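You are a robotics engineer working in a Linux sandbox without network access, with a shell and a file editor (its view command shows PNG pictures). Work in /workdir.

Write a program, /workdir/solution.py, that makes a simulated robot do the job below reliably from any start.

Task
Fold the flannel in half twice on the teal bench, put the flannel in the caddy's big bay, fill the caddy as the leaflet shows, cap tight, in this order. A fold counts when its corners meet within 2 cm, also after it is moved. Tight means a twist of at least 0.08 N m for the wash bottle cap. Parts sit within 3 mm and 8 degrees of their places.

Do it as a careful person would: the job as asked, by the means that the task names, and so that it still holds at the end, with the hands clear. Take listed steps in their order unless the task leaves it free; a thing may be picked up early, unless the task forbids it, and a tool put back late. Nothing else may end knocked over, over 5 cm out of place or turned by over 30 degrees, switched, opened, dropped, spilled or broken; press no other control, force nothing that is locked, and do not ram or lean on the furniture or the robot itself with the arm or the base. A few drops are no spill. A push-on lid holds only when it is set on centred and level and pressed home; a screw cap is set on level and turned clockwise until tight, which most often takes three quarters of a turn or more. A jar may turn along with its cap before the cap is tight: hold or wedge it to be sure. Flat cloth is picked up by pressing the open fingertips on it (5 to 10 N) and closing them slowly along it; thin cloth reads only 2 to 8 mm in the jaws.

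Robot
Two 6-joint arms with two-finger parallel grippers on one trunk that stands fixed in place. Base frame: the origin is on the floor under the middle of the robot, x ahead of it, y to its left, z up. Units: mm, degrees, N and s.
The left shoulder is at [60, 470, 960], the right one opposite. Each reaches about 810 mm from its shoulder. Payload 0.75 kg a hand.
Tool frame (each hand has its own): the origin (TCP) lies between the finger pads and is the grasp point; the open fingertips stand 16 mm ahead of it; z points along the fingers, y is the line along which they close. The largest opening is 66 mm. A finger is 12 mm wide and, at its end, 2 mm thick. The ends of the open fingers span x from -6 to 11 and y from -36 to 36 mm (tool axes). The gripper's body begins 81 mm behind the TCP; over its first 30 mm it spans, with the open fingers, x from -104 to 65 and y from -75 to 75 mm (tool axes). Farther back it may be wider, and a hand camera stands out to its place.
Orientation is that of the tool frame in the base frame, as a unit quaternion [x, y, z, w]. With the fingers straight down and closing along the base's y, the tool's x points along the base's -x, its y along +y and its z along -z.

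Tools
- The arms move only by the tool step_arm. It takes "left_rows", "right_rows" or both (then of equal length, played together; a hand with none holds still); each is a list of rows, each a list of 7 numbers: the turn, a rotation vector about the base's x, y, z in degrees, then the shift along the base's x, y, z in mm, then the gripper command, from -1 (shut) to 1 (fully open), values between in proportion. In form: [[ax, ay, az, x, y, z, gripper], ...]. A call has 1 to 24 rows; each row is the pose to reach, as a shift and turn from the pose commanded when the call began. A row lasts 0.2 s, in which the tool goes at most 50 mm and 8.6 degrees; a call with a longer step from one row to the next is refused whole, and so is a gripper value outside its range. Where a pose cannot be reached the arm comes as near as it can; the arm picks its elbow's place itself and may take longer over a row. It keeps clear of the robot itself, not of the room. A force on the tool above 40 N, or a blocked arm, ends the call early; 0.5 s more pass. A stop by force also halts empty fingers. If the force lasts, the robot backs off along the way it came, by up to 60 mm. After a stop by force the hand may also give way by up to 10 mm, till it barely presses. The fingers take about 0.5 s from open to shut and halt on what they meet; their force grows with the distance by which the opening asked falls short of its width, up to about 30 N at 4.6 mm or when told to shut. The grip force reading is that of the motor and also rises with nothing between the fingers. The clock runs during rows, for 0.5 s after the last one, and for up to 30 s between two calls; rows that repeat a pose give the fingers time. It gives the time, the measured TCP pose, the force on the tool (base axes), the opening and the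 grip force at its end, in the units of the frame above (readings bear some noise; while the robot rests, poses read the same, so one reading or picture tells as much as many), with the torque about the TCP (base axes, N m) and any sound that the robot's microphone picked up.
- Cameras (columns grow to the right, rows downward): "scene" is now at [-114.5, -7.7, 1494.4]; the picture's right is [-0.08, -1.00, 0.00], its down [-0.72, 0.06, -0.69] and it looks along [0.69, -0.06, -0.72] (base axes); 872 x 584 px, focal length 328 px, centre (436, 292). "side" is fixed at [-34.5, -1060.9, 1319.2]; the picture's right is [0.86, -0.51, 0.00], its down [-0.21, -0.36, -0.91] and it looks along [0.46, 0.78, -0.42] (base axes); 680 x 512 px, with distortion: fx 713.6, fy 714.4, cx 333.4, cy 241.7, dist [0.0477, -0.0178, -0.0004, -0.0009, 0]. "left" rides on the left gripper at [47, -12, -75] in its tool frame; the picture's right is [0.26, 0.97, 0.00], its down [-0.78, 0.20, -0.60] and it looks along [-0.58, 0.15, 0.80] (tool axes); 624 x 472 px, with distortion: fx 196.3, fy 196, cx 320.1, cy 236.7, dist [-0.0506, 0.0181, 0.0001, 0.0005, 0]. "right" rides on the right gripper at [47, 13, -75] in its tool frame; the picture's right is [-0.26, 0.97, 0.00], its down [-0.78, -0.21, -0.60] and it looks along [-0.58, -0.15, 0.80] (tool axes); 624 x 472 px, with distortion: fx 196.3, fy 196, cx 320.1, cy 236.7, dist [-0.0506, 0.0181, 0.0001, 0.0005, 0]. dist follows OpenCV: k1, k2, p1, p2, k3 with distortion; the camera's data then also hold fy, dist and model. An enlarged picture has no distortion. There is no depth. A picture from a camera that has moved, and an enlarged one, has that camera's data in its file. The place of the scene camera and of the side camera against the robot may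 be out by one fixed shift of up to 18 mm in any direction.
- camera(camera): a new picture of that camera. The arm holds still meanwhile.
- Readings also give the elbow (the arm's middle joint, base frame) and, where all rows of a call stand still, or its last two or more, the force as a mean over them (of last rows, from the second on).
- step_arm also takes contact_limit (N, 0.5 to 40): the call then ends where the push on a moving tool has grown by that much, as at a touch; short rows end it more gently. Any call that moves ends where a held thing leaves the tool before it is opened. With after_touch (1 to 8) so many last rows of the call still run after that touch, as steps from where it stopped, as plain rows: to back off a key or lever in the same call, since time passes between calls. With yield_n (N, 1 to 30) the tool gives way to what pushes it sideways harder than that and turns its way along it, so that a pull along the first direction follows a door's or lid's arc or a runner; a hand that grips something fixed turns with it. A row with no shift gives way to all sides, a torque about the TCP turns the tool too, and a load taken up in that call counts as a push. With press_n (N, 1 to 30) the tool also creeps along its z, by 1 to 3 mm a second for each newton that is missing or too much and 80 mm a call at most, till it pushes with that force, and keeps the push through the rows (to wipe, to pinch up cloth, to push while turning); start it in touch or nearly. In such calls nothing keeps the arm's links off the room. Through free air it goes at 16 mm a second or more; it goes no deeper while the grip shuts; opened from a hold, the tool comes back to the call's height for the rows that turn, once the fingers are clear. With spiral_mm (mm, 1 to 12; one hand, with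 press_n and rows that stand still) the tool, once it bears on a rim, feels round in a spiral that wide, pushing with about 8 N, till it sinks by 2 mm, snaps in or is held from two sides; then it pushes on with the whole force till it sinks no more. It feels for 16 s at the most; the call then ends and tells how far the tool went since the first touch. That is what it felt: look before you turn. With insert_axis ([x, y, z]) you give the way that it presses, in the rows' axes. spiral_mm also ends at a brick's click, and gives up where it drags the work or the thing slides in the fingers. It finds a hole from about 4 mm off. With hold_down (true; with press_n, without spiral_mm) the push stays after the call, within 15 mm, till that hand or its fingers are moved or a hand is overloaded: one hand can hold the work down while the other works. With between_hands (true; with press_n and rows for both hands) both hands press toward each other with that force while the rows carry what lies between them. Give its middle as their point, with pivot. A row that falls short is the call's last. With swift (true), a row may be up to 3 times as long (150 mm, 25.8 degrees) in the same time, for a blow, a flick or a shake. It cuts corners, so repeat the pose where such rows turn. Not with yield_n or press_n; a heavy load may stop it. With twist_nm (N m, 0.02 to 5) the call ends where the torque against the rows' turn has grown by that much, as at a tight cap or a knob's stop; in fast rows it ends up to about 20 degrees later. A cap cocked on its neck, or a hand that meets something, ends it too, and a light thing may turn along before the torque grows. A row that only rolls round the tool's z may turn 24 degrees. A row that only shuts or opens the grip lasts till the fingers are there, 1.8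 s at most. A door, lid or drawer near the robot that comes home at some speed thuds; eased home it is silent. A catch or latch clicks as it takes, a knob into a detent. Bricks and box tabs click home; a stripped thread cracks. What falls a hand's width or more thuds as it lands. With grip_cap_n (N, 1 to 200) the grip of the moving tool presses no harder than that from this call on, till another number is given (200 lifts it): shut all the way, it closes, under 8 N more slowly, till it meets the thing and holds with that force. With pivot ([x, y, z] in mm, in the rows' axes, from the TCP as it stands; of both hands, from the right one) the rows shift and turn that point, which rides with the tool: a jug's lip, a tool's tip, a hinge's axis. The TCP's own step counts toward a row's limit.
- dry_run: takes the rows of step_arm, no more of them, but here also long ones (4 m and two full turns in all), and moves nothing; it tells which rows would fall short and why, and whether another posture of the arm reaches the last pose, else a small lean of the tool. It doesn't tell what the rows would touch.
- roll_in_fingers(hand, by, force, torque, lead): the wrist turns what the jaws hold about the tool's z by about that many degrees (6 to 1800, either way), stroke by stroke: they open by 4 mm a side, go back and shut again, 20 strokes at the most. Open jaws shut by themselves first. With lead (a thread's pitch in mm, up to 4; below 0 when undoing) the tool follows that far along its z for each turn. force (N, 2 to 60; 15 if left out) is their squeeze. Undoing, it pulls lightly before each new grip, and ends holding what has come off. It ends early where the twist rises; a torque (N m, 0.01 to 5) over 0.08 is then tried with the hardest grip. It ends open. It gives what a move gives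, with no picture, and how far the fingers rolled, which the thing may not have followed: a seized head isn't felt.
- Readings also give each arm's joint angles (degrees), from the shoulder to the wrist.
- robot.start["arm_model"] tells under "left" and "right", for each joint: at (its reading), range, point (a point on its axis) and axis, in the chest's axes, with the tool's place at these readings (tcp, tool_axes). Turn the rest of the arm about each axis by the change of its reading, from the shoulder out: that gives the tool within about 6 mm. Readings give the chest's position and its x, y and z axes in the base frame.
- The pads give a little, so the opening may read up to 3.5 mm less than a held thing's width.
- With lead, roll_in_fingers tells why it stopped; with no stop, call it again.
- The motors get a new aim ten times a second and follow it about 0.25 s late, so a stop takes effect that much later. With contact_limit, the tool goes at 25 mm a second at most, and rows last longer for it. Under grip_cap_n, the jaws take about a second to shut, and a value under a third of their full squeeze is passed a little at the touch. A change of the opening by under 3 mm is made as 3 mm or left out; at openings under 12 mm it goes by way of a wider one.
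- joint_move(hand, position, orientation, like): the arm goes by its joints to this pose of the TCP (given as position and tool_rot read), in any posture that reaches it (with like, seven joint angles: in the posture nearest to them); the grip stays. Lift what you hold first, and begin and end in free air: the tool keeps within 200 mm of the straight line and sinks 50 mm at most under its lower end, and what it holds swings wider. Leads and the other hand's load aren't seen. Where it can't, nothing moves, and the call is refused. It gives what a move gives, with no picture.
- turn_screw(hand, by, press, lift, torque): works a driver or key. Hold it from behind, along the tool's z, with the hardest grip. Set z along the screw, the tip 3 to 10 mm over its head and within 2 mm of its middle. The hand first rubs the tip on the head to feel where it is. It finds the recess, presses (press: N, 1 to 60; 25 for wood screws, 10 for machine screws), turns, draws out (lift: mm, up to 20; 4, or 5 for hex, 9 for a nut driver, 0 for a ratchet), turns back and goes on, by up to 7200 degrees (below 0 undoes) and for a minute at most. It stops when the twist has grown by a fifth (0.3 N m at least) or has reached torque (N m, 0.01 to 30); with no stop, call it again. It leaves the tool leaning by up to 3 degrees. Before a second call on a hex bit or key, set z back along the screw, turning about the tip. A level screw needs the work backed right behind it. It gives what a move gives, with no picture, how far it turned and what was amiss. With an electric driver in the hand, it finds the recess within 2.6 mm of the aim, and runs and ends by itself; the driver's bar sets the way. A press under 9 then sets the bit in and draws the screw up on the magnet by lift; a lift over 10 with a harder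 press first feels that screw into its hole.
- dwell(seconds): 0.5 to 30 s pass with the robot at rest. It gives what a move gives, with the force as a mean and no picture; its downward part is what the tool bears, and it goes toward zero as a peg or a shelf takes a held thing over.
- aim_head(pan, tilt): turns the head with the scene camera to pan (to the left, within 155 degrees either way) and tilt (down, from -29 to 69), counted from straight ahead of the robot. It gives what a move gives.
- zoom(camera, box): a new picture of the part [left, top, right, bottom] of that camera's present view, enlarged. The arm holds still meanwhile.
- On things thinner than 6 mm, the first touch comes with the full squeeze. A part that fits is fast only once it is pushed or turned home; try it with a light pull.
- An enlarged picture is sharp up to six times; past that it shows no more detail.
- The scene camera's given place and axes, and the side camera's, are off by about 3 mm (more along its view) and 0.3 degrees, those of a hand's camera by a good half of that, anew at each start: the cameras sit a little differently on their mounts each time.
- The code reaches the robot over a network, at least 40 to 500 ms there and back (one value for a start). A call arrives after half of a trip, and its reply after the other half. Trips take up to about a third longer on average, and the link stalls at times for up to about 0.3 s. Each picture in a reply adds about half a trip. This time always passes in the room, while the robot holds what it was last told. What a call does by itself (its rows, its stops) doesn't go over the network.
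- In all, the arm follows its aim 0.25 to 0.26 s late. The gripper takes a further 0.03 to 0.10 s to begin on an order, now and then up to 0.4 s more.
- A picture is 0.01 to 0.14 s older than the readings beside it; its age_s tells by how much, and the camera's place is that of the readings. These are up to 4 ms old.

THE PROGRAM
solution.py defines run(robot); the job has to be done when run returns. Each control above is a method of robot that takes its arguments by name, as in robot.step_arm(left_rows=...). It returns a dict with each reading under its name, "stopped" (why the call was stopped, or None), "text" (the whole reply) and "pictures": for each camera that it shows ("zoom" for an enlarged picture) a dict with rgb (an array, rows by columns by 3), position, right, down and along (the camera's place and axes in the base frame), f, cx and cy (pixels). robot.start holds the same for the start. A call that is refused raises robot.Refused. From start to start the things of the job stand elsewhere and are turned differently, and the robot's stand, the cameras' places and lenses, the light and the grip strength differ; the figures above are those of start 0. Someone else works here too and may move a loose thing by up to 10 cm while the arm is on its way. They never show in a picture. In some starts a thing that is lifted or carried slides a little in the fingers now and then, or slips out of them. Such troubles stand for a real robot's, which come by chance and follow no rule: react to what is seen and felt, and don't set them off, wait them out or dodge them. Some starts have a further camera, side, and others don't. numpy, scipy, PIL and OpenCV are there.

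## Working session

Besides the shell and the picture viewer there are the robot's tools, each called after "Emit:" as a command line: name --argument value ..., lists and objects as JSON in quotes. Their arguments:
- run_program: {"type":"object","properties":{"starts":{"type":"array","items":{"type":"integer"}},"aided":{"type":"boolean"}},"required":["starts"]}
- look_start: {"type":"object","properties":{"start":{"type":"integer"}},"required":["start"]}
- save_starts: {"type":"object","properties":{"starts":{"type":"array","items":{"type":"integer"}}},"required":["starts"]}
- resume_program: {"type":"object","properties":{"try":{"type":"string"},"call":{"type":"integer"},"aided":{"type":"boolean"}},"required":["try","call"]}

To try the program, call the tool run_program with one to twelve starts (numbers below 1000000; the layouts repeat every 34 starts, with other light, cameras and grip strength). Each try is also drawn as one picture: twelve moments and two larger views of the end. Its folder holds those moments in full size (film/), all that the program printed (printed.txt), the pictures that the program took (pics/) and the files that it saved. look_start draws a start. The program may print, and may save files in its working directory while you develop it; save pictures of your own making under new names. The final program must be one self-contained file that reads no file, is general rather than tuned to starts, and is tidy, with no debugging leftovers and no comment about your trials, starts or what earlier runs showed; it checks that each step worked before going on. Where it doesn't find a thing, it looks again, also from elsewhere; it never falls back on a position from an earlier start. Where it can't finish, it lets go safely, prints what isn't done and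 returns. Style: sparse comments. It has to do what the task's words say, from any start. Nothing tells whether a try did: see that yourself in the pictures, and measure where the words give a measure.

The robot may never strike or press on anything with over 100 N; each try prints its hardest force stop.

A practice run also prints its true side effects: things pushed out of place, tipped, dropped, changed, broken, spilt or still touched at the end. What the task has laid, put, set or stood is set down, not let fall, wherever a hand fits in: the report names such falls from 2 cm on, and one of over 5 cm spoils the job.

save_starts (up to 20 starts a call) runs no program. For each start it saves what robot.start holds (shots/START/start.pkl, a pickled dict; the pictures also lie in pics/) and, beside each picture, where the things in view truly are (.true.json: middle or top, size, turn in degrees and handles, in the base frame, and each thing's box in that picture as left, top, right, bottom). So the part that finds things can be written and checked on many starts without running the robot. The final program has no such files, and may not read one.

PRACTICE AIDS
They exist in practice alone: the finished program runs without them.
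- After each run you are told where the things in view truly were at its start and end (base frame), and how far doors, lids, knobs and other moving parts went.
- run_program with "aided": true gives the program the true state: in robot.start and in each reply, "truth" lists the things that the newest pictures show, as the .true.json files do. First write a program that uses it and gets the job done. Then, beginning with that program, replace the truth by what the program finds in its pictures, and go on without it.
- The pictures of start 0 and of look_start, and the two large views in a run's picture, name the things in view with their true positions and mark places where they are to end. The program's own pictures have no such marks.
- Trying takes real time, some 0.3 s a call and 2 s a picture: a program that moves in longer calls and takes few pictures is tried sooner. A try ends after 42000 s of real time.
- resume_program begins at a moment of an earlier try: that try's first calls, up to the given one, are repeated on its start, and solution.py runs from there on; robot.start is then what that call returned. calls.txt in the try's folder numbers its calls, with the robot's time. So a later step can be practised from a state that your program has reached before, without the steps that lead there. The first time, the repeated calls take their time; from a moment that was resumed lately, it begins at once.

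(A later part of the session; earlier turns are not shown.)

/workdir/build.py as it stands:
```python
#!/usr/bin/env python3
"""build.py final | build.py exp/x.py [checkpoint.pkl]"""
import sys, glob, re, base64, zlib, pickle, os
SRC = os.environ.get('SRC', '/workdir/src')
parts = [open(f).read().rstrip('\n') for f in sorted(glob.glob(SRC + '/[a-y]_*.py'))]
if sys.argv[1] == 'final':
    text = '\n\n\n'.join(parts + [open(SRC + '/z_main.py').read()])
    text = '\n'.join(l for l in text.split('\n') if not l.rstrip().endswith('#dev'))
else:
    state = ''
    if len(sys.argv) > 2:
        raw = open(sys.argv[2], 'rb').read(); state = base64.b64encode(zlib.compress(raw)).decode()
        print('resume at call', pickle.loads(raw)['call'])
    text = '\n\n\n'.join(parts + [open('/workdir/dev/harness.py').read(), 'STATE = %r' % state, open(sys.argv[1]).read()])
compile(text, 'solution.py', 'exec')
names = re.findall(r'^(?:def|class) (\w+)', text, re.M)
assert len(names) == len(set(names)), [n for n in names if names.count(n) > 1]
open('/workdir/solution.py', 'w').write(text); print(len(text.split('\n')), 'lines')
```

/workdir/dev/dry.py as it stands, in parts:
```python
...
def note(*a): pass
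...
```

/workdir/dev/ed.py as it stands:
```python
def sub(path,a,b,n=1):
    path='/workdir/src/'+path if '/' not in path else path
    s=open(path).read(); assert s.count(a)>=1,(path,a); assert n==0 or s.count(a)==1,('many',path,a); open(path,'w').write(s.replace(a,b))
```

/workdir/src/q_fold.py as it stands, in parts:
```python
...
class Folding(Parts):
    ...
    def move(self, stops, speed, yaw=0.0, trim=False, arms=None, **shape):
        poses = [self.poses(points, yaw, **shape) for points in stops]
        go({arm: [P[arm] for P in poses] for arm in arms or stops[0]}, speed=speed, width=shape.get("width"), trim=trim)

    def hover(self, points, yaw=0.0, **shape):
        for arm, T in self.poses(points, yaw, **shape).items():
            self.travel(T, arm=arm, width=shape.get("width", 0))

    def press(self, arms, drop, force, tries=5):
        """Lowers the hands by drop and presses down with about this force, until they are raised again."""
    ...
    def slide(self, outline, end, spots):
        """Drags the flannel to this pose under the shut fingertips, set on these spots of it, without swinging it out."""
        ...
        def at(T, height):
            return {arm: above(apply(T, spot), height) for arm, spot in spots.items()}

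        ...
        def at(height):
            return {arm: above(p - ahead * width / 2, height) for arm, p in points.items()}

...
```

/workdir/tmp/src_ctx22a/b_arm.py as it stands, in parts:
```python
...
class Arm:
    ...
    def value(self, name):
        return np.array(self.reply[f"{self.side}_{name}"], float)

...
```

```bash
cd /workdir; cat src/q_fold.py
```

```text
# ---------------------------------------------------------------- folding

# For so many layers: the jaws' opening when they are set on the cloth, their push, down to what opening they push,
# and how far from the left and the right edge they stand.
PINCHES = {1: (38, 6, 0, 20, 14), 2: (50, 18, 21, 24, 27)}
SQUARED = 117  # from the second crease to a wall, when the ends of all layers bear against it


def tip_pose(arm, p, yaw=0.0, width=0.0, lean=10.0, dip=0.0):
    """The hand turned to the other one, jaws along yaw, its nearer fingertip at p (z from the bench).
    It leans further, and then tips forward, as far as its reach demands."""
    side = np.sign(arm.shoulder[1])
    for total in np.arange(lean, 85):
        over = min(total, max(lean, 35))
        R = rot(np.cross(toward(yaw), UP) * (dip + total - over) * DEG) @ hand_pose(p, yaw - 90 * side, over)[:3, :3]
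        T = pose(p + UP * (BENCH + 6 * np.sin(over * DEG)), R) @ pose((-4, side * width / 2, -TIP))
        if arm.stretch(T) < -8:
            break
    return T


def level_pose(arm, p, facing, lean=0.0, lean_to=None, dip=0.0, width=0.0):
    """The middle between the fingertips at p (z from the bench), or with a width the right one, which dips under the other.
    The hand leans further if its reach demands."""
    for lean in np.arange(lean, 60, 0.5):
        R = rot(toward(facing) * dip * DEG) @ hand_pose(p, facing, lean, lean_to)[:3, :3]
        T = pose(p + UP * (BENCH + 6 * np.sin(lean * DEG)), R) @ pose((-4, width / 2, -TIP))
        if arm.stretch(T) < -10:
            break
    return T


def above(p, height):
    return np.asarray(p) * (1, 1, 0) + height * UP


class Folding(Parts):
    """Folds the flannel with both hands beside the caddy, and brings it into the bay."""

    def flannel(self):
        """With the hands out of the way: the outline of the flannel on the bench."""
        self.park_both()
        low, high = self.caddy[:3, 3] + vec(-240, 60, 0), self.caddy[:3, 3] + vec(260, 700, 0)
        view = self.scene(box_corners(low, high))
        view.hide(apply(self.caddy, box_corners((-165, -103, 0), (165, 103, RIM))), 2)
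        view.hide(apply(self.leaflet, PAGE * (1, 1, 0.94) + 18 * UP), 0)
        points = flannel_points(view, low, high, 2)
        if len(points) < 8000:
            raise Trouble("the flannel was not found")
        outline = Outline(points if len(points) > 70000 else flannel_points(view, low, high, 5))
        note('outline', outline.corners[:, :2].round().tolist(), 2 * outline.half[:2], outline.yaw); cloth_note(self, view, 'flannel', seen=outline.corners)  #dev
        return outline

    # Hands on the cloth

    def poses(self, points, yaw=0.0, leans=(26, 38), **shape):
        """Poses for the hands at these points. Close together they lean apart."""
        poses = {arm: tip_pose(arm, p, yaw, **shape) for arm, p in points.items()}
        if len(points) == 2 and norm(points[self.left] - points[self.right]) < 200:
            left, right = leans
            poses[self.right] = tip_pose(self.right, points[self.right], yaw, lean=right, **shape)
            lean = np.degrees(np.arcsin(poses[self.right][:3, 2] @ toward(yaw + 90)))
            poses[self.left] = tip_pose(self.left, points[self.left], yaw, lean=left + max(right - lean, -6), **shape)
        return poses

    def move(self, stops, speed, yaw=0.0, trim=False, arms=None, **shape):
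        poses = [self.poses(points, yaw, **shape) for points in stops]
        go({arm: [P[arm] for P in poses] for arm in arms or stops[0]}, speed=speed, width=shape.get("width"), trim=trim)

    def hover(self, points, yaw=0.0, **shape):
        for arm, T in self.poses(points, yaw, **shape).items():
            self.travel(T, arm=arm, width=shape.get("width", 0))

    def press(self, arms, drop, force, tries=5):
        """Lowers the hands by drop and presses down with about this force, until they are raised again."""
        free = {arm: np.clip(arm.value("wrist_force")[2], 1.5, 6) for arm in arms}
        more = dict.fromkeys(arms, force)
        for lower in [drop] + [0] * (tries - 1):
            for arm in more:
                arm.push += more[arm]
            if lower:
                go({arm: [shifted(arm.aim, -UP * lower)] for arm in more}, speed=30)
            else:
                play({arm: ([arm.holding(arm.goal)], arm.grip) for arm in more})
            short = {arm: force + free[arm] - arm.value("wrist_force")[2] for arm in more}
            note('  press', [(a.side, '%.1f push %.1f f %.1f' % (tip_height(a), a.push, force - short[a]), a.value('wrist_force')[:2]) for a in more])  #dev
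            more = {arm: max(min(short[arm], force), (580 / norm((arm.aim[:3, 3] - arm.shoulder)[:2])) ** 2)
                    for arm in more if short[arm] > force / 5}
            if not more:
                break

    def tow(self, arm, spot, shift):
        """Pulls the flannel along by a spot near its leading edge, under the shut fingertips."""
        T = hand_pose(above(spot, BENCH + 2), heading(shift), 20) @ pose((-4, 0, -TIP))
        self.travel(shifted(T, 40 * UP), arm=arm, width=0)
        arm.go(shifted(T, 10 * UP), speed=80)
        self.press([arm], 10, 8)
        arm.go(shifted(arm.aim, shift), speed=40)
        note('  towed', shift, arm.value('wrist_force'), tip_height(arm))  #dev
        arm.go(shifted(arm.aim, 50 * UP), speed=80)

    def slide(self, outline, end, spots):
        """Drags the flannel to this pose under the shut fingertips, set on these spots of it, without swinging it out."""
        def least(T):
            return apply(T, SQUARE * outline.half).min(0) * vec(1, 1, 0)

        def at(T, height):
            return {arm: above(apply(T, spot), height) for arm, spot in spots.items()}

        change = gap(end, outline.T)
        bound = np.minimum(least(outline.T), least(end))
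        path = [nudged(outline.T, change * s) for s in np.linspace(0, 1, int(norm(change * vec(1, 1, 0, 0, 0, 190)) / 25) + 2)]
        path = [shifted(T, np.maximum(bound - least(T), 0)) for T in path]
        leans = (36, 33)
        self.hover(at(path[0], 40), leans=leans)
        self.move([at(path[0], 12)], 80, leans=leans)
        self.press(spots, 11, 5)
        self.move([at(T, 1) for T in path[1:]], 70, leans=leans)
        note('  slid', [(a.side, a.value('wrist_force')) for a in spots])  #dev
        self.move([at(path[-1], 50)], 80, leans=leans)

    def gather(self, arms, force, width=0):
        """Shuts the pressing fingers slowly. From this width on they only brush the cloth."""
        for _ in range(4):
            try:
                set_widths(arms, width, int((arms[0].width - width) / 8) + 1)
                break
            except Stopped:
                if max(arm.width for arm in arms) < width + 5:
                    break
                for arm in arms:
                    arm.grip = arm.grip_for(arm.width)
                self.press(arms, 0, force)
        if width:
            cloth_note(self, self.scene(widened(self.left.aim[None, :3, 3], 160)), 'gathered')  #dev
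            for arm in arms:
                arm.push = 0.0
            with suppress(Stopped):
                go({arm: [shifted(arm.T, UP)] for arm in arms}, speed=30)
            note('  raised', [round(tip_height(a), 1) for a in arms], [round(a.value('wrist_force')[2]) for a in arms])  #dev
        for _ in range(2):
            with suppress(Stopped):
                return set_widths(arms, 0, int(arms[0].width / 8) + 1)

    # The folds

    def pinch_middle(self, outline, layers):
        """Pinches up a ridge across the flannel's middle, with all its layers. Returns the two points that are held,
        or None if the flannel is no longer where the outline has it."""
        yaw, ahead, missing = outline.yaw, toward(outline.yaw), self.hands
        local = apply(inv(outline.T), outline.points)
        across = local[np.abs(local[:, 0]) < 22, 1]
        width, force, ridge, left, right = PINCHES[layers]
        spots = [(0, y, 1.5 * layers) for y in (across.max() - left, across.min() + right)]
        points = dict(zip(self.hands, apply(outline.T, spots)))

        def at(height):
            return {arm: above(p - ahead * width / 2, height) for arm, p in points.items()}

        def holds(arm):
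            view = arm.look(widened(points[arm][None], 60))
            lines = [line_near(view, points[arm] + way * 42 * ahead, ahead, 12) for way in (-1, 1)]
            keep_view(view, what='ridge', seen=[p for p in lines if p is not None]); note('  ridge', arm.side, arm.width, [p if p is None else round(float((p - points[arm]) @ ahead), 1) for p in lines])  #dev
            return 2.5 < arm.width < 8.7 if layers > 1 and arm is self.left else 1.1 < arm.width < 12

        self.hover(at(35), yaw, width=width)
        for attempt in range(4):
            self.move([at(20)], 50, yaw, True, missing, width=width)
            for arm in missing:
                view = arm.look(widened(points[arm][None], 40))
                seen = line_near(view, points[arm], ahead, 18)
                note('  line', arm.side, seen if seen is None else (seen - points[arm]) @ ahead); keep_view(view, what='line', seen=seen)  #dev
                if seen is None and not attempt:
                    return None
                points[arm] = points[arm] if seen is None else seen
            self.move([at(10)], 40, yaw, True, missing, width=width)
            self.press(missing, 9, force + attempt)
            note('  tips', [(a.side, apply(a.T, (4, 0, TIP)) - points[a]) for a in missing])  #dev
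            self.gather(missing, force, ridge)
            cloth_note(self, self.scene(widened(outline.corners, 40)), 'pinched')  #dev
            missing = [arm for arm in missing if not holds(arm)]
            if not missing:
                return points
            set_widths(missing, width, 2)
        raise Trouble("the flannel could not be pinched up")

    def fold(self, outline, layers):
        """Lifts the flannel by its middle line till both halves hang, and lays it down away from the robot."""
        points = self.pinch_middle(outline, layers)
        if not points:
            return
        apart = norm(points[self.left] - points[self.right])
        x, y = self.place[0], self.place[1] + 32
        x = min(x + 80, self.right.shoulder[0] + np.sqrt(700 ** 2 - (y - self.right.shoulder[1]) ** 2))

        def at(back, height):
            return {self.left: vec(x - back, y + apart, height), self.right: vec(x - back, y, height)}

        self.move([{arm: above(p, height) for arm, p in points.items()} for height in (60, 160)], 80, outline.yaw)
        cloth_note(self, self.scene(widened(outline.corners, 40)), 'lifted')  #dev
        self.move([at(168, 155)], 80)
        checkpoint(self, 'hung%d' % layers)  #dev
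        self.move([at(153, 138), at(103, 108), at(55, 64), at(14, 18), at(0, 3 + 3 * layers)], 80)
        set_widths(self.hands, 28, 2)
        self.move([at(-6, 35), at(0, 70)], 60, width=28)
        checkpoint(self, 'fold%d' % layers)  #dev

    @property
    def place(self):
        """Where the middle of the flannel's right edge is to lie for a fold: beside the caddy, as near as the bench allows."""
        return vec(max(self.caddy[0, 3] - 55, 380), self.caddy[1, 3] + 125, 0)

    def right_reach(self, p):
        return norm((p - self.right.shoulder)[:2])

    def next_move(self, outline, layers):
        """Folds the flannel if it lies right for that, or else draws it there. Halved, it has to lie lengthwise."""
        half, crosswise = HALF / layers, layers > 1 and outline.half[0] < outline.half[1]
        end = flat_pose(self.place[0], self.place[1] + half, -92 * crosswise)
        back = np.clip(305 - min(end[0, 3], outline.T[0, 3] + 99 * crosswise), -110, 0)
        spots = [(back, 120, 0), (back, -125, 0)] if layers == 1 else [(115, 20, 0), (back, -10, 0)]
        spots = dict(zip(self.hands, apply(flat_pose(0, 0, 90 * crosswise, 0), spots)))
        room = outline.corners[1:3, 1].min() - self.place[1] + 5
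        pinch = apply(outline.T, (0, -half, 0))
        if self.right_reach(apply(outline.T, spots[self.right])) > 705 and room > 15:
            self.tow(self.left, apply(outline.T, (np.clip(6 * outline.yaw, -50, 90), 22 - outline.half[1], 0)), toward(-90) * room)
        elif crosswise or abs(outline.yaw) > 10 or pinch[0] < 345 or self.right_reach(pinch) > max(self.right_reach(self.place) + 12, 640):
            self.slide(outline, end, spots)
        else:
            checkpoint(self, 'placed%d' % layers)  #dev
            self.fold(outline, layers)

    def fold_twice(self):
        """Looks at the flannel before each move, and goes by the size that it has."""
        for _ in range(14):
            outline = self.flannel()
            try:
                if outline.measures(HALF, HALF, 36):
                    return self.square_up()
                if outline.measures(2 * HALF, 2 * HALF + 8, 30):
                    outline.complete()
                    self.next_move(outline, 1)
                elif outline.measures(HALF, 2 * HALF, 32):
                    self.next_move(outline, 2)
                else:
                    raise Trouble("the flannel does not lie flat and square")
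            except Stopped:
                self.let_be()
        raise Trouble("the flannel could not be folded")

    # The folded packet

    @property
    def bay(self):
        return self.caddy @ pose(above(BAY, 0))

    def packet(self):
        """With the hands out of the way: the outline of the folded flannel, in the bay or beside it."""
        self.park_both()
        low, high = self.bay[:3, 3] + vec(-300, -115, 0), self.bay[:3, 3] + vec(135, 450, 0)
        view = self.scene(box_corners(low, high))
        points = flannel_points(view, low, high, 12, 0.65)
        if len(points) < 8000:
            raise Trouble("the flannel was not found")
        outline, red = Outline(points), view.pick(redness(view), view.project(points + 12 * UP))
        view.hide(np.r_[points[::40], points[::40] + 30 * UP], 8)
        self.follow_caddy(view)
        outline.turn_to_hems(red)
        note('packet', apply(inv(self.bay), outline.corners)[:, :2].round().tolist(), 2 * outline.half[:2], outline.yaw, 45.0); cloth_note(self, view, 'packet', seen=outline.corners)  #dev
        return outline

    def line_up(self, outline, end, within):
        """Slides and turns the packet toward end, by about a quarter turn at the most. False if it lies there."""
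        miss = gap(end, outline.T)[[0, 1, 5]] / (1, 1, DEG)
        if (np.abs(miss) < within).all():
            return False
        turn = miss[2] * (1.11 if abs(miss[2]) < 108 else 0.6)
        way, aside = toward(80 - turn / 2 - outline.yaw), toward(90 - outline.yaw)
        left, right = (size * way / np.abs(way).max() for size in (51, -43))
        right = right + aside * max(self.caddy[1, 3] + 150 - apply(outline.T, right)[1], 0)
        self.slide(outline, flat_pose(*end[:2, 3], outline.yaw + turn), {self.left: left, self.right: right})
        return True

    def set_on(self, arm, T, width, force=6):
        """Sets the fingertips down from above, and presses."""
        self.travel(shifted(T, 50 * UP), arm=arm, width=width)
        arm.go(shifted(T, 17 * UP), speed=80, trim=True)
        self.press([arm], 17, force, force - 1)

    def knock_up(self, outline, wall):
        """The left hand holds the packet by its second crease. In turns, the right fingertips push its open side in,
        and both take it along till the ends of all layers stand against the wall."""
        left, right = self.hands
        start = outline.folded_corner()
        side = apply(inv(start), outline.points)[:, 0].max()
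        narrow, along = min(124, side - 40), apply(inv(wall) @ start, (120, 0, 0))[0]
        near, away = (wall @ flat_pose(along, -length, 4, 0) @ pose((-120, 0, 0)) for length in (SQUARED, SQUARED + 42))
        stops = [(start, narrow), (start, narrow + 10), (near, narrow + 8), (away, narrow + 8)]
        stops += [(away, narrow - 2), (away, narrow + 8), (near, narrow + 6)]

        def hold(T):
            return level_pose(left, above(apply(T, (84, 38, 0)), 3), heading(T[:3, 1]) + 6, 28)

        def finger(T, width, height=0):
            p = np.minimum(apply(inv(wall) @ T, (width + 3, 112, 0)), (np.inf, -28, 0))
            return tip_pose(right, above(apply(wall, p), height), lean=25, dip=10)

        note('  knock', side, *(inv(wall) @ start)[:2, 3])  #dev
        self.set_on(left, hold(start), 66)
        self.set_on(right, finger(start, side + 10), 0, 2)
        go({left: [hold(T) for T, _ in stops], right: [finger(*stop) for stop in stops]}, speed=30)
        cloth_note(self, self.scene(widened(outline.corners, 90)), 'sided')  #dev
        right.go(finger(near, narrow + 32, 4), finger(near, narrow + 46, 50), speed=50)

    def square_up(self):
        """Brings the packet's corners together on the bench, against the caddy's wall."""
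        knocks = 0
        for _ in range(9):
            outline = self.packet()
            wall = self.caddy @ flat_pose(0, 103, 180, 0)
            if knocks and outline.creases_from(wall)[1] < 143 + 5 * knocks:
                note('squared', outline.creases_from(wall)[1]); checkpoint(self, 'squared')  #dev
                return
            with suppress(Stopped):
                if not self.line_up(outline, flat_pose(max(wall[0, 3] - 60, 400), wall[1, 3] + 106, 180), (25, 40, 15)):
                    checkpoint(self, 'turned')  #dev
                    self.knock_up(outline, wall)
                    knocks += 1
            self.let_be()
        raise Trouble("the flannel's corners could not be brought together")

    # Into the bay

    def scoop(self, outline):
        """One right fingertip goes under the second crease and raises it, and the other one closes on it in the air.
        Returns whether the crease is held."""
        arm, crease = self.right, outline.folded_corner(0)

        def at(inward, height, width):
            p = above(apply(crease, (68, inward, 0)), height)
            return level_pose(arm, p, outline.yaw, 12, outline.yaw + 5, 13, width)

        self.travel(at(-12, 50, OPEN), width=OPEN)
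        arm.go(at(-12, 14, OPEN), speed=60, trim=True)
        arm.go(at(-12, 3, OPEN), at(16, 3, OPEN), speed=30, trim=True)
        note('  tips', apply(inv(crease) @ arm.T, (4, -33, TIP)), tip_height(arm))  #dev
        way = np.r_[np.linspace((20, 6, 61), (40, 24, 36), 6), np.linspace((40, 24, 36), (44, 24, 0), 6)]
        arm.follow([at(*stop) for stop in way], width=way[:, 2])
        arm.go(at(55, 50, 0), speed=50)
        note('  crease', arm.width); cloth_note(self, self.scene(widened(outline.corners, 60)), 'scooped')  #dev
        return arm.width > 1.2

    def haul(self):
        """Draws the packet over the wall by its raised crease, and lays that down in the bay."""
        arm = self.right
        for stops in (((-45, 150, 88, 15), (-15, 125, 90, 5), (8, 95, 90, -5), (8, 50, 75, 0)), ((3, 0, 60, 0), (-4, -46, 25, 0), (-4, -60, 12, 0))):
            points = [above(apply(self.bay, (x, y, 0)), height) for x, y, height, _ in stops]
            arm.go(*(level_pose(arm, p, stop[3], 15, arm.bearing(p)) for p, stop in zip(points, stops)), speed=60)
            cloth_note(self, self.scene(widened(points[-1][None] + vec(0, 50, BENCH - 30), 150)), 'hauled')  #dev
        arm.set_width(28, 2)
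        arm.go(shifted(arm.aim, 60 * UP), speed=60)

    def drag(self, poses, spot, width):
        """Drags the packet over the bay's floor through these poses, under the open right fingertips set on this spot of it."""
        arm = self.right
        first, *way = (level_pose(arm, above(apply(T, spot), BAY[2] + 3), heading(T[:3, 1]) - 12) for T in poses)
        self.set_on(arm, first, width)
        arm.go(*way, speed=40)
        cloth_note(self, self.scene(widened(arm.aim[None, :3, 3], 140)), 'dragged')  #dev
        arm.go(shifted(arm.aim, 50 * UP), speed=60)

    def into_corner(self, outline, corner, row):
        """Squares the packet in the bay's corner, held this far from its second crease: by turns its open side and its ends."""
        start = outline.folded_corner()
        free = apply(inv(start), outline.points)[:, 1].max() + 14
        stops = ((172, free, 0), (132, free, -2), (146, free, -1), (146, 111, 2), (146, 132, 0), (128, 132, -2), (137, SQUARED, 1))
        note('  knock', free - 14, *(inv(corner) @ start)[:2, 3])  #dev
        self.drag([start] + [corner @ flat_pose(-x, -y, turn, 0) for x, y, turn in stops], (78, row, 0), 66)

    def stow(self):
        """Turns the packet's second crease toward the caddy, brings the packet over the wall and squares it in the bay."""
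        crossings = knocks = 0
        for _ in range(16):
            outline = self.packet()
            corner, local = self.bay @ pose((92, 97, 0)), apply(inv(self.bay), outline.points)
            middle, (low, high), over = local.mean(0), np.percentile(local, (1, 99), axis=0), local[local[:, 1] < 85]
            inside = -97 < low[0] < -25 and -99 < low[1] and high[1] < 101
            if inside and knocks and (outline.creases_from(corner) < vec(143, 133) + 6 * knocks).all():
                note('stowed', outline.creases_from(corner), low, high); checkpoint(self, 'stowed')  #dev
                return
            with suppress(Stopped):
                if inside:
                    checkpoint(self, 'inside')  #dev
                    self.into_corner(outline, corner, 42 + 16 * (knocks % 2))
                    knocks += 1
                elif len(over) > 1500:
                    self.drag([self.bay @ pose(middle), self.bay], over.mean(0) - middle, 30)
                elif crossings > 3:
                    break
                elif not self.line_up(outline, flat_pose(max(self.caddy[0, 3] - 85, 350), self.caddy[1, 3] + 222, 32), (18, 12, 12)):
                    checkpoint(self, 'beside')  #dev
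                    crossings += 1
                    if self.scoop(outline):
                        self.haul()
            self.let_be()
        raise Trouble("the flannel could not be brought into the bay")

    def let_be(self):
        """Opens the hands that pinch the flannel, close over it, and raises them."""
        for arm in self.hands:
            if arm.width < 20 and arm.aim[2, 3] < BENCH + 130:
                arm.go(shifted(arm.aim, UP * min(BENCH + 42 - arm.aim[2, 3], 0)), speed=50)
                arm.set_width(46, 2)
            self.rise(arm, 80)
```

```bash
cd /workdir; cat src/b_arm.py; cat src/f_flannel.py; cat src/y_job.py; cat exp/f8.py exp/all.py
```

```text
# ---------------------------------------------------------------- arms

JOINTS = [0, 1, 3, 4, 5, 6]
LINKS, REACH = 606.0, 597.0
WRIST = 200.0
TIP = 16.0
OPEN = 66.0
STIFFNESS = vec(250e3, 500e3, 400e3, 60e3, 150e3, 20e3)
# Unknowns of an arm: joint zeros, foot shift and turn, camera mount shift and turn, sag.
DOUBT = np.r_[[2 * DEG] * 6, 11, 11, 5, [0.35 * DEG] * 3, [0.5] * 3, [0.25 * DEG] * 3, [0.3 * DEG] * 2]


class Arm:
    """One arm, moved in the bench's frame. It learns how its readings differ from where it truly is."""

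    def __init__(self, robot, side):
        self.robot, self.side, self.reply = robot, side, robot.start
        model = robot.start["arm_model"][side]
        chest = np.array(robot.start["chest position"], float)
        self.home = np.radians(model["at"])[JOINTS]
        self.limits = np.radians(model["range"])[JOINTS]
        self.limits[2, 0] = 19 * DEG
        self.points = np.array(model["point"], float)[JOINTS] + chest
        self.axes = unit(np.array(model["axis"], float)[JOINTS])
        self.tool = pose(np.array(model["tcp"]) + chest, square_up(np.array(model["tool_axes"]).T))
        self.shoulder = self.points[1]
        self.error = np.zeros(len(DOUBT))
        self.error_cov = np.diag(DOUBT ** 2)
        self.sightings = []
        self.grip = 1.0
        self.take(robot.start)
        self.wide = View(robot.start["pictures"][side])
        self.mounts, self.lenses = [inv(self.read) @ self.wide.told], []
        self.lens = self.mounts[0]
        self.find_fingers(self.wide)
        self.rest()

    def _chain(self, q):
        R, t = np.eye(3), np.zeros(3)
        points, axes = np.zeros((6, 3)), np.zeros((6, 3))
        for j in range(6):
            points[j], axes[j] = R @ self.points[j] + t, R @ self.axes[j]
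            turn = rot(axes[j] * (q[j] - self.home[j]))
            R, t = turn @ R, turn @ (t - points[j]) + points[j]
        T = pose(t, R) @ self.tool
        return T, np.r_[np.cross(axes, T[:3, 3] - points).T, axes.T], points

    def _true(self, q, error=None):
        e = self.error if error is None else error
        T, J, points = self._chain(q)
        out = [norm((points[4] - points[j])[:2]) / 500 for j in (1, 2)]
        T, J, _ = self._chain(q + e[:6] + np.r_[0, e[18:20] * out, 0, 0, 0])
        foot = pose(self.shoulder + e[6:9], rot(e[9:12])) @ pose(-self.shoulder)
        return foot @ T, J

    def _solve(self, T, q, forward):
        """The joint angles, on from q, that come nearest to this pose."""
        (low, high), tried = self.limits.T, []
        for _ in range(30):
            now, J = forward(q)[:2]
            miss = gap(T, now) * vec(1, 1, 1, 200, 200, 200)
            tried.append((norm(miss), q))
            if norm(miss) < 0.01:
                break
            J = J * vec(1, 1, 1, 200, 200, 200)[:, None]
            for _ in range(3):
                step = np.linalg.solve(J.T @ J + 4 * np.eye(6), J.T @ miss)
                blocked = (q <= low) & (step < 0) | (q >= high) & (step > 0)
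                if not blocked.any():
                    break
                J[:, blocked] = 0
            q = np.clip(q + step * 0.4 / max(np.abs(step).max(), 0.4), low, high)
        return min(tried, key=lambda pair: pair[0])[1]

    def take(self, reply):
        self.reply = reply
        x, y, z, w = unit(self.value("tool_rot"))
        R = rot(unit(vec(x, y, z)) * 2 * np.arctan2(norm(vec(x, y, z)), w))
        self.read = pose(self.value("position"), R)
        self.q = self._solve(self.read, np.radians(self.value("joint angles"))[JOINTS], self._chain)

    def value(self, name):
        return np.array(self.reply[f"{self.side}_{name}"], float)

    @property
    def T(self):
        return self._true(self.q)[0] @ inv(self._chain(self.q)[0]) @ self.read

    @property
    def facing(self):
        return facing_of(self.aim)

    @property
    def roll(self):
        return wrap(self.facing - self.bearing(self.aim[:3, 3]))

    @property
    def width(self):
        return float(self.value("width"))

    def stretch(self, T):
        """How far beyond reach this tool pose lies (negative: within). Low down, the shoulder's range shortens it."""
        to = apply(T, (0, 0, -WRIST)) - self.shoulder - self.error[6:9]
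        kink = 77.2 * DEG - self.limits[1, 1] - self.error[1] - np.arcsin(to[2] / norm(to))
        return norm(to) - min(REACH, LINKS * np.cos(max(kink, 0)))

    def bend(self, T):
        """By how many degrees the wrist is bent in this tool pose: in all, and downward."""
        to = apply(T, (0, 0, -WRIST)) - self.shoulder
        rise = np.arcsin(to[2] / norm(to)) - np.arccos(min(norm(to) / LINKS, 1))
        along, under = (T[:3, 2] @ (toward(heading(to)) * np.cos(a) + UP * np.sin(a)) for a in (rise, rise - np.pi / 2))
        return np.degrees(np.arccos(along)), np.degrees(np.arctan2(under, along))

    def bearing(self, p):
        return heading(np.asarray(p)[:2] - self.shoulder[:2])

    # Seeing

    def _camera(self, q, error):
        return self._true(q, error)[0] @ self.lens @ pose(error[12:15], rot(error[15:18]))

    def _camera_slopes(self, q):
        T = self._camera(q, self.error)
        return T, np.stack([gap(self._camera(q, self.error + d), T) / d.sum()
                            for d in np.diag(DOUBT * 0.01)], 1)

    def camera_cov(self):
        H = self._camera_slopes(self.q)[1]
        return H @ self.error_cov @ H.T + spread(0.5, 0.15)

    def placed(self, view):
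        view.tool = self.T
        view.T = view.tool @ self.lens @ pose(self.error[12:15], rot(self.error[15:18]))
        return view

    def look(self, around=None):
        """A picture from the hand, enlarged about these points if any are given."""
        if around is None:
            picture = self.robot.camera(camera=self.side)["pictures"][self.side]
        else:
            box = self.placed(copy.copy(self.wide)).box_about(around)
            picture = self.robot.zoom(camera=self.side, box=box)["pictures"]["zoom"]
        view = View(picture)
        self.mounts = self.mounts[-30:] + [inv(self.read) @ view.told]
        self.read = view.told @ inv(mean_pose(self.mounts))
        self.q = self._solve(self.read, self.q, self._chain)
        self.placed(view)
        for side in (-1, 1):
            for part in FINGER:
                view.hide(apply(view.tool, (part + vec(0, self.width / 2, 0)) * vec(1, side, 1)))
        return view

    def find_fingers(self, view):
        lens = fit_fingers(view, mean_pose(self.mounts), self.width)
        if lens is not None:
            self.lenses.append(lens)
            self.lens = mean_pose(self.lenses)

    def learn(self, camera, cov):
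        """Takes in that the camera, at the present joint readings, truly stands at this pose."""
        self.sightings.append((self.q.copy(), camera, np.linalg.inv(cov + spread(0.3, 0.08))))
        for _ in range(3):
            A, b = np.diag(DOUBT ** -2), -self.error / DOUBT ** 2
            for q, seen, weight in self.sightings:
                T, H = self._camera_slopes(q)
                miss = gap(seen, T)
                weight = weight / (1 + (miss @ weight @ miss / 60 if _ else 0))
                A, b = A + H.T @ weight @ H, b + H.T @ weight @ miss
            self.error_cov = np.linalg.inv(A)
            self.error = self.error + self.error_cov @ b
        self.aim = self._true(self.goal)[0]

    # Moving

    def _lead(self, q):
        """How far each joint's command has to lead it: by its sag, by its friction on the side it moves to,
        and by what it gives under the tool's downward push."""
        T, J, points = self._chain(q)
        out = norm(((T[:3, 3] + points[4]) / 2 - self.shoulder)[:2])
        low = vec(-0.32, 0.1 - 0.0042 * out, -0.92, -0.04, -0.17, -0.2)
        high = vec(0.3, 0.28 - 0.0014 * out, -0.14, 0.08, 0.12, 0.25)
        return ((high + low) + self.trend * (high - low)) / 2 * DEG + self.bias - self.push * J[2] / STIFFNESS

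    def rest(self):
        """Takes the arm to be held just where it is, as it is after a stop."""
        self.trend, self.bias, self.push, self.adrift = np.zeros(6), np.zeros(6), 0.0, True
        self.command, self.aim, self.goal = self._chain(self.q + self._lead(self.q))[0], self.T, self.q

    def sync(self):
        """In free air: sets the commanded pose outright, if a stop has left it unknown, and bends a straight elbow."""
        if not self.adrift:
            return
        self.rest()
        T = self.commands([self.raised(self.aim, -99)])[0]
        half = rotvec_of(T[:3, :3]) / 2
        quaternion = np.r_[unit(half) * np.sin(norm(half)), np.cos(norm(half))]
        try:
            self.take(self.robot.joint_move(hand=self.side, position=T[:3, 3].tolist(), orientation=quaternion.tolist(),
                                             like=self.value("joint angles").tolist()))
        except self.robot.Refused:
            return self.rest()
        self.command, self.aim, self.goal, self.adrift = T, self.T, self.q, False

    def commands(self, path, trim=False):
        """The commands that take the tool along these poses. With trim, the last move's miss is made up for."""
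        q, commands = self.q, []
        if path[-1][2, 3] > self.aim[2, 3] + 8:
            self.push = 0.0
        for T in path:
            goal = self._solve(T, q, self._true)
            trend = np.clip(self.trend + (goal - q) / (0.08 * DEG), -1, 1)
            if trim and not commands:
                gain = np.where(trend * self.trend > 0, 1.0, 0.55) * vec(0.7, 0.7, 0.65, 0.45, 0.45, 0.45)
                self.bias = np.clip(self.bias + gain * (self.goal - q), -1.5 * DEG, 1.5 * DEG)
            self.bias = self.bias * np.exp(-np.abs(goal - q).max() / (40 * DEG))
            q, self.trend = goal, trend
            commands.append(self.holding(q))
        self.aim, self.goal = path[-1], q
        return commands

    def holding(self, q):
        aim = q + self._lead(q)
        aim[2] = max(aim[2], 15 * DEG)
        return self._chain(aim)[0]

    def follow(self, path, width=None, trim=False, **options):
        """Plays tool poses, one a row."""
        play({self: (self.commands(path, trim), self.grip_for(width))}, **options)

    def grip_for(self, width):
        return self.grip if width is None else np.clip(np.asarray(width) / 33 - 1, -1, 1)

    def go(self, *stops, **options):
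        go({self: stops}, **options)

    def raised(self, T, height):
        """T lifted to at least this height over the bench, and drawn in if it has to be."""
        T = shifted(T, UP * max(BENCH + height - T[2, 3], 0))
        while self.stretch(T) > 0:
            T = shifted(T, -2 * toward(self.bearing(T[:3, 3])))
        return T

    def arc(self, start, end, step=130.0):
        """Poses from start to end on an arc about the shoulder, so as to stay within reach and not wind the wrist up."""
        def unswung(T):
            way = self.bearing(T[:3, 3])
            turn = rot(UP * -way * DEG)
            roll = wrap(facing_of(T) - way)
            return vec(way, roll), pose(turn @ (T[:3, 3] - self.shoulder), rot(UP * -roll * DEG) @ turn @ T[:3, :3])

        (a, A), (b, B) = unswung(start), unswung(end)
        count = int(max(norm(end[:3, 3] - start[:3, 3]), 3 * abs(b - a)[1], 200 * norm(gap(B, A)[3:])) / step) + 1
        poses = []
        for s in np.linspace(0, 1, count + 1):
            (way, roll), T = (a + (b - a) * s) * DEG, nudged(A, gap(B, A) * s)
            poses.append(self.raised(pose(self.shoulder + rot(UP * way) @ T[:3, 3], rot(UP * (way + roll)) @ T[:3, :3]), -99))
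        return poses[:-1] + [end]

    def swing(self, T, speed=230.0, **options):
        self.go(*self.arc(self.aim, T)[1:], speed=speed, **options)

    def settle(self, T, point=(0, 0, 0), within=0.8, depth=1.2, turn=1.0, tries=6):
        """Corrects the pose until this point of the tool lies so near to where T would have it."""
        for left in range(tries, -1, -1):
            now = self.T
            miss, twist = apply(T, point) - apply(now, point), gap(T, now)[3:]
            near = norm(miss[:2]) <= within and abs(miss[2]) <= depth and norm(twist) <= turn * DEG
            note('   settle', miss, twist / DEG)  #dev
            if near or not left:
                return near
            R = rot(twist * np.clip(2 * norm(twist) / (turn * DEG) - 1, 0, 1)) @ now[:3, :3]
            miss[2] *= np.clip(2 * abs(miss[2]) / depth - 1, 0, 1)
            goal = pose(apply(now, point) + miss - R @ np.asarray(point, float), R)
            self.follow([goal], trim=True)

    def set_width(self, width, rows=1, **options):
        set_widths([self], width, rows, **options)


def play(moves, **options):
    """Sends commanded poses and grips, the same number for each arm."""
    arms = list(moves)
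    count = len(moves[arms[0]][0])
    rows = {arm: [] for arm in arms}
    last = {arm: arm.command for arm in arms}
    for k in range(count):
        steps = {arm: gap(moves[arm][0][k], last[arm]) for arm in arms}
        parts = int(max(max(norm(d[:3]) / 49, norm(d[3:]) / (8.4 * DEG)) for d in steps.values())) + 1
        for arm in arms:
            grip = np.broadcast_to(moves[arm][1], count)[k]
            rows[arm] += [(nudged(last[arm], steps[arm] * (i + 1) / parts), grip) for i in range(parts)]
            last[arm] = moves[arm][0][k]
    for first in range(0, len(rows[arms[0]]), 24):
        call = {}
        for arm in arms:
            batch = [(gap(T, arm.command), grip) for T, grip in rows[arm][first:first + 24]]
            call[f"{arm.side}_rows"] = [[float(v) for v in (*np.degrees(d[3:]), *d[:3], grip)] for d, grip in batch]
        reply = arms[0].robot.step_arm(**call, **options)
        stop = reply["stopped"] or next((name for name in reply if "out of reach" in name), None)
        for arm in arms:
            arm.take(reply)
            arm.command, arm.grip = rows[arm][first:first + 24][-1]
            if norm(gap(arm.command, arm.read) * vec(1, 1, 1, 200, 200, 200)) > 70:
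                stop = stop or f"the {arm.side} hand did not get there"
        if stop:
            for arm in arms:
                arm.rest()
            raise Stopped(stop)


def go(stops, speed=200.0, width=None, trim=False, **options):
    """Moves each arm in straight lines through its tool poses, in step, easing out at the last."""
    paths = {arm: [arm.aim] for arm in stops}
    legs = list(zip(*stops.values()))
    for leg in legs:
        steps = {arm: gap(T, paths[arm][-1]) for arm, T in zip(stops, leg)}
        shift, turn = (max(norm(d[part]) for d in steps.values()) for part in (slice(3), slice(3, 6)))
        count = int(max(shift / (0.2 * speed), turn / (min(7.5, speed / 15) * DEG))) + 1
        shares = np.arange(1, count + 1) / count
        if leg is legs[-1] and max(shift, 200 * turn) / count > 10:
            shares = np.r_[shares[:-1], 1 - 0.4 / count, 1 - 0.12 / count, 1 - 0.02 / count, 1]
        for arm, path in paths.items():
            path += [nudged(path[-1], steps[arm] * s) for s in shares]
    play({arm: (arm.commands(path[1:], trim), arm.grip_for(width)) for arm, path in paths.items()}, **options)


def set_widths(arms, width, rows=1, **options):
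    """Moves the fingers, over so many rows, with the arms still."""
    play({arm: ([arm.command] * rows, np.linspace(arm.grip, arm.grip_for(width), rows + 1)[1:])
          for arm in arms}, **options)
# ---------------------------------------------------------------- seeing the flannel

HALF = 151.5
SQUARE = np.array([[-1, 1, 0], [-1, -1, 0], [1, -1, 0], [1, 1, 0]], float)


def redness(view):
    way, strength, _ = tones(view)
    return strength * np.cos(way * DEG)


def flannel_points(view, low, high, height, least=0.45, step=1.0):
    """The points of the bench's plan that the flannel covers within these bounds."""
    plan = Plan(low, high, step)
    red, valid = plan.warp(view, BENCH + height, redness(view))
    labels, count = ndimage.label(closed(ndimage.binary_opening((red > least) & valid), 7 / step))
    sizes = np.bincount(labels.ravel())[1:]
    points = plan.xy[labels == sizes.argmax() + 1] if count else np.zeros((0, 2))
    return np.c_[points, np.full(len(points), BENCH)]


class Outline:
    """The flannel's outline: its pose, half sizes, and corners from near left round by near right."""

    def __init__(self, points):
        middle, size, turn = cv2.minAreaRect(points[:, :2].astype(np.float32))
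        local = apply(inv(flat_pose(*middle, wrap(turn, 90))), points)
        self.points, self.half = points, np.ptp(local, axis=0) / 2
        self.corners = points[(local @ SQUARE.T).argmax(0)]

    @property
    def yaw(self):
        near_left, near_right, far_right, far_left = self.corners
        return heading(far_left + far_right - near_left - near_right + np.cross(near_left + far_left - near_right - far_right, UP))

    @property
    def T(self):
        return flat_pose(*self.corners.mean(0)[:2], self.yaw)

    def measures(self, short, long, within):
        return np.abs(2 * np.sort(self.half[:2]) - (short, long)).max() < within

    def folded_corner(self, out=45):
        """For the packet: a frame where its creases meet, with x toward the open side and y toward the loose ends.
        The second crease is taken so far out from its middle."""
        x, y, _ = apply(inv(self.T), self.points).T
        return self.T @ pose((x[np.abs(y - 38) < 6].min(), y[np.abs(x - out) < 10].min(), 0))

    def creases_from(self, corner):
        """For the packet with its loose corners at this frame: how far back along its x and y the creases lie."""
        x, y, _ = -apply(inv(corner), self.points).T
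        return vec(x[np.abs(y - y.min() - 35) < 8].max(), y[np.abs(x - x.min() - 42) < 8].max())

    def turn_to_hems(self, red):
        """For the packet: renumbers the corners so that the loose ones, where the points' redness shows the hems, come last."""
        def hem(out, along):
            return np.median([red[(np.abs(along - at) < 3) & (out > 40)].max(initial=0) for at in range(-45, 46, 9)])

        x, y, _ = apply(inv(self.T), self.points).T
        quarters = round((45 - heading(np.sign([hem(x, y) - hem(-x, y), hem(y, x) - hem(-y, x)]))) / 90)
        self.corners, self.half[:2] = np.roll(self.corners, quarters, 0), np.roll(self.half[:2], quarters)

    def complete(self):
        """Makes up, from the other three, a corner of the open flannel whose tip is hidden."""
        excess = self.corners.T @ (1, -1, 1, -1)
        for k in (0, 2):
            if excess @ unit(self.corners[k - 2] - self.corners[k]) > 3:
                self.corners[k] -= excess


def line_near(view, guess, ahead, within):
    """Where a cream line that runs square to ahead passes near guess; None if none shows."""
    steps = np.arange(-within - 8, within + 8.1, 0.5)
    pixels = view.project(guess + steps[:, None, None] * ahead + np.arange(-12, 13)[:, None] * np.cross(UP, ahead))
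    red = np.ma.masked_array(view.pick(redness(view), pixels), ~view.sees(pixels, 1))
    profile = np.ma.median(np.ma.masked_less(red, 0.1), 1)
    dips = ndimage.gaussian_filter1d((np.ma.median(profile) - profile).filled(0), 4) * (np.abs(steps) <= within)
    near = (dips > dips.max() / 2) & (np.abs(steps - steps[dips.argmax()]) < 8)
    return guess + ahead * steps[near].mean() if dips.max() > 0.12 else None
# ---------------------------------------------------------------- the job

class Job(Folding):
    def steps(self):
        return [("make out the bench", self.get_ready), ("fold the flannel twice", self.fold_twice),
                ("put it in the big bay", self.stow), ("fill the caddy", self.fill), ("screw the cap on tight", self.cap_bottle)]

    def attempt(self, step):
        """Runs a step. Returns what kept it from working, if anything did."""
        try:
            step()
        except (Trouble, self.robot.Refused, ValueError, np.linalg.LinAlgError) as trouble:
            note('TROUBLE', traceback.format_exc())  #dev
            return trouble
        return None

    def do(self, steps):
        for k, (_, step) in enumerate(steps):
            for _ in range(3):
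                trouble = self.attempt(step)
                if not trouble:
                    break
                self.stand_back()
            else:
                print(f"Not done: {'; '.join(name for name, _ in steps[k:])} ({trouble})")
                return
        self.stand_back()

    def stand_back(self):
        for step in (self.unload, self.let_be, self.park_both):
            self.attempt(step)
def experiment(job):
    steps = job.steps()
    job.do(steps[job.caddy is not None:3])
def experiment(job):
    job.do(job.steps()[job.caddy is not None:])
    cloth_note(job, job.scene(widened(job.bay[None, :3, 3], 240)), 'packet')
```

```bash
cd /workdir/dev; cat dry.py; cat fin.py; cat pk.py
```

```text
# kinematic dry run of the cloth phase for each layout: least clearances by step
from lib import *
import inspect
from scipy.spatial import cKDTree
def note(*a): pass
REC=[]
def body(w): return np.r_[hand_points(w),lattice((-116,-22,-138),(-62,22,-94),11),lattice((-30,-35,-200),(30,35,-100),15),lattice((-19,-76,-100),(19,76,-73),12),lattice((40,-36,-118),(80,36,-78),10)]
_cmd=Arm.commands
def commands(self,path,trim=False):
    self.path=list(path); return _cmd(self,path,False)
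Arm.commands=commands
def play(moves,**o):
    st=inspect.stack(0)[::-1]; st=[f for f in st if 'src/' in f.filename]; names=[f.function for f in st]; line=[f.lineno for f in st if f.filename.endswith('q_fold.py') and f.function not in ('move','press','hover','gather')][-1:]
    step='/'.join(n for n in names if n in ('square_up','into_corner','line_up','knock_up','stow','tow','slide','pinch_middle','fold','scoop','haul','park','let_be','travel'))+str(line)
    n=len(next(iter(moves.values()))[0])
    for k in range(n):
        for a in moves:
            if len(getattr(a,'path',[]))==n: a.now=a.path[k]
            a.grip=float(np.broadcast_to(moves[a][1],n)[k])
        REC.append((step,[(a.now,a.width) for a in job.hands]))
    for a in moves: a.q=a.goal; a.read=a._chain(a.q)[0]; a.path=[]
import lib; lib.play=play; lib.note=note; lib.tip_height=lambda a:0; lib.cloth_note=lambda *a,**k:0; lib.line_near=lambda v,g,*a:g; lib.keep_view=lambda *a,**k:0
Arm.width=property(lambda a:max(3,33*(a.grip+1)))
Arm.value=lambda a,n: vec(0,0,30) if 'force' in n else np.array(a.reply[f"{a.side}_{n}"],float)
Arm.sync=lambda a:None; Arm.look=lambda *a:None
def rect(T,a,b):
    o=Outline(apply(T,lattice((-a,-b,0),(a,b,0),3)))
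    if max(a,b)<100:
        q=round((o.yaw-heading(T[:3,0]))/90); o.corners,o.half[:2]=np.roll(o.corners,q,0),np.roll(o.half[:2],q)
    return o
class Dry(Job):
    def scene(s,*a): return None
    def parked(s):
        for a in s.hands: s.park(a)
    def flannel(s): s.parked(); return s.state
    def packet(s): s.parked(); return s.state
    def tow(s,arm,spot,shift): Job.tow(s,arm,spot,shift); s.state=Outline(s.state.points+shift)
    def slide(s,o,end,spots):
        Job.slide(s,o,end,spots); s.state=rect(end,*o.half[:2])
    def fold(s,o,layers):
        Job.fold(s,o,layers); tip=apply(s.right.aim,(4,0,TIP))
        s.state=rect(flat_pose(tip[0]-80,tip[1]-PINCHES[layers][4]+o.half[1],90*(layers-1)),76,o.half[1])
    def haul(s): Job.haul(s); s.state=rect(s.bay@pose((5,-10,0)),78,78)
    def knock_up(s,o,w): Job.knock_up(s,o,w); s.state=rect(flat_pose(o.T[0,3],w[1,3]+68,185),78,68)
    def into_corner(s,o,c,r): Job.into_corner(s,o,c,r); s.state=rect(c@pose((-73,-64,0)),73,64)
seen=set()
for k in (map(int,sys.argv[1:]) if sys.argv[1:] else range(34)):
    tr={t['name']:t for t in truth(k)}; c=tr['record care caddy']['centre']; key=(round(c[0]/10),round(c[1]/10))
    if key in seen and not sys.argv[1:]: continue
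    seen.add(key)
    f=Fake(); f.start=shot(k); job=Dry(f); job.caddy=flat_pose(c[0],c[1]); job.area=job.caddy[:3,3]
    job.leaflet=spot_leaflet(View(f.start["pictures"]["scene"]),job.caddy)
    for a in job.hands: a.rest(); a.now=a.aim
    P=np.array(tr['flannel']['own_corners'],float); o=Outline(P); job.state=rect(o.T,153,152)
    REC.clear(); job.fold_twice(); job.stow()
    solids=caddy_solids(job.caddy); slab=Solid(flat_pose(-115,0),300,700,-100,95)
    res={}
    for step,hands in REC:
        if 'park' in step or os.environ.get('ONLY','') not in step: continue
        pts=[apply(T,body(w)) for T,w in hands]; up=[apply(T,body(w)[body(w)[:,2]<-55]) for T,w in hands]
        d=dict(hh=cKDTree(pts[0]).query(pts[1],distance_upper_bound=60)[0].min() if norm(hands[0][0][:3,3]-hands[1][0][:3,3])<260 else 99)
        for s,p,u,(T,w),a in zip('LR',pts,up,hands,job.hands):
            d[s+'caddy']=min(x.distance(p).min() for x in solids) if T[2,3]<BENCH+120 else 99
            d[s+'leaf']=Solid(job.leaflet@pose((90,0,0)),90,214,0,310).distance(p).min(); d[s+'slab']=slab.distance(p).min(); d[s+'low']=u[:,2].min()-BENCH; d[s+'reach']=8-a.stretch(T)
        for n,v in d.items(): res.setdefault(step,{})[n]=min(res.get(step,{}).get(n,99),v)
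    print(k,c[:2])
    for step,d in res.items():
        bad={n:round(v) for n,v in d.items() if v<(13 if 'low' in n else 7.5 if 'reach' in n else 5 if n=='hh' else 2.3)}
        if bad: print('    ',step,bad)
    if os.environ.get('SEQ'):
        last=None
        for step,hands in REC:
            if os.environ['SEQ'] in step and step!=last: print(step,[(apply(T,(4,0,TIP))-job.caddy[:3,3]).round().tolist() for T,w in hands])
            last=step
# fin.py RUN.. : in-bay looks: near edge / nose as seen, true gaps of the corners from the bay's corner
from lib import *
import re,ast
for a in sys.argv[1:]:
  for d in sorted(glob.glob('/workdir/runs/%s'%(a.replace('_','_start') if '_' in a else a+'_*'))):
    t=open(d+'/notes.txt').read(); r,s=re.findall(r'(\d+)_start(\d+)',d)[0]
    for n,name in re.findall(r'\[(\d+) \d+s\] CHECKPOINT (inside\+*|stowed)\n',t)[:5]:
        st=pickle.load(open(d+'/ck_%s.pkl'%name,'rb')); C=st['job']['caddy']; bay=C@pose(above(BAY,0)); corner=bay@pose((92,97,0))
        P=np.array(ast.literal_eval(re.search(r'\[%s \d+s\] +TRUE packet (\[\[.*\]\])'%n,t)[1]),float)
        for v,k in kept_views(int(r),int(s),[int(n)]):
            v.hidden[:]=False
            pts=flannel_points(v,bay[:3,3]+vec(-300,-115,0),bay[:3,3]+vec(135,450,0),12,.65); x,y,_=apply(inv(corner),pts).T
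            print(r,s,name,'near %.0f nose %.0f far %.0f left %.0f'%(x[abs(y+35)<8].min(initial=0),y[abs(x+35)<8].min(initial=0),x[abs(y+15)<8].max(initial=-99),y[abs(x+25)<12].max(initial=-99)),(apply(inv(corner),P+UP*BENCH)[[0,3,2,1]]-(0,0,9)).round().astype(int).tolist())
# pk.py RUN[_start] : per look at the packet: call, B/C/D relative to A in the packet's frame (along: + = sticks out; side: + = inside), max
import sys,glob,re,numpy as np,ast
for a in sys.argv[1:]:
  for d in sorted(glob.glob('/workdir/runs/%s'%(a.replace('_','_start') if '_' in a else a+'_*'))):
    out=[];head=None;ev=''
    for l in open(d+'/notes.txt'):
        m=re.match(r'\[(\d+) \d+s\] *(.*)',l)
        if not m: continue
        n,t=m.groups()
        if t.startswith('packet '):
            yaw,h=map(float,t.split()[-2:]); q=round((45-h)/90)%4; head=yaw+90-90*q; size=re.findall(r'\] \[ ?([\d.]+) +([\d.]+)',t)[0]; stag=re.findall(r'stagger (\d+)',t)
        elif t.startswith(('knock','tuck')): ev+=' K(%s)'%','.join('%.0f'%float(x) for x in t.split()[1:])
        elif t.startswith('crease'): ev+=' X'
        elif t.startswith(('STOPPED','TROUBLE','squared','stowed')): ev+=' '+t[:12]
        elif t.startswith('TRUE flannel'): f=t[t.index('AB'):]; out.append('f'+f.replace(' ','')) if int(f.split()[1])<60 or int(f.split()[3])<60 else 0
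        elif t.startswith('TRUE packet'):
            P=np.array(ast.literal_eval(t[t.index('['):t.rindex(']')+1]),float); c,s=np.cos(np.radians(head)),np.sin(np.radians(head))
            Q=(P-P[0])[:,:2]@np.array([[c,-s],[s,c]])
            out.append('%s\n  %s q%d y%.0f %.0fx%.0f %s t%.0f m%s s%s'%(ev,n,q,yaw,*map(float,size),' '.join('%d,%d'%tuple(Q[k].round()) for k in (3,2,1)),float(t.split('top')[1].split()[0]),t.split()[-1],''.join(stag))); ev=''
    print(d.split('/')[-1],' '.join(out),ev)
```

```bash
cd /workdir/dev; cat > /tmp/e.py <<'EOF'
from ed import sub
sub('q_fold.py', '''    def slide(self, outline, end, spots):''', '''    def slide(self, outline, end, spots, **shape):''')
sub('q_fold.py', '''        leans = (36, 33)
        self.hover(at(path[0], 40), leans=leans)
        self.move([at(path[0], 12)], 80, leans=leans)
        self.press(spots, 11, 5)
        self.move([at(T, 1) for T in path[1:]], 70, leans=leans)
        note('  slid', [(a.side, a.value('wrist_force')) for a in spots])  #dev
        self.move([at(path[-1], 50)], 80, leans=leans)
''', '''        self.hover(at(path[0], 40), **shape)
        self.move([at(path[0], 12)], 80, **shape)
        self.press(spots, 11, 5)
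        self.move([at(T, 1) for T in path[1:]], 70, **shape)
        note('  slid', [(a.side, a.value('wrist_force')) for a in spots])  #dev
        self.move([at(path[-1], 50)], 80, **shape)
''')
sub('q_fold.py', '''{self.left: left, self.right: right})
        return True''', '''{self.left: left, self.right: right}, leans=(36, 33))
        return True''')
EOF
python3 - < /tmp/e.py; sed -i 's/def slide(s,o,end,spots):/def slide(s,o,end,spots,**k):/; s/Job.slide(s,o,end,spots);/Job.slide(s,o,end,spots,**k);/' dry.py; python3 dry.py 1 15 5 7; cd ..; ./build.py exp/f8.py
```

```text
1 [435.0, -20.0]
     slide[117] {'Rcaddy': -2}
     stow/line_up/slide/travel[114] {'hh': 4}
     stow/line_up/slide[115] {'hh': 5}
     stow/line_up/slide[116] {'hh': 5}
     stow/line_up/slide[117] {'hh': 4}
     stow/haul[359] {'Rcaddy': 2}
15 [435.0, -20.0]
     slide[117] {'Rcaddy': -2}
     stow/line_up/slide/travel[114] {'hh': 4}
     stow/line_up/slide[115] {'hh': 5}
     stow/line_up/slide[116] {'hh': 5}
     stow/line_up/slide[117] {'hh': 4}
     stow/haul[359] {'Rcaddy': 2}
5 [535.0, -170.0]
7 [385.0, -70.0]
     stow/haul[359] {'Rcaddy': 2}
2258 lines
```

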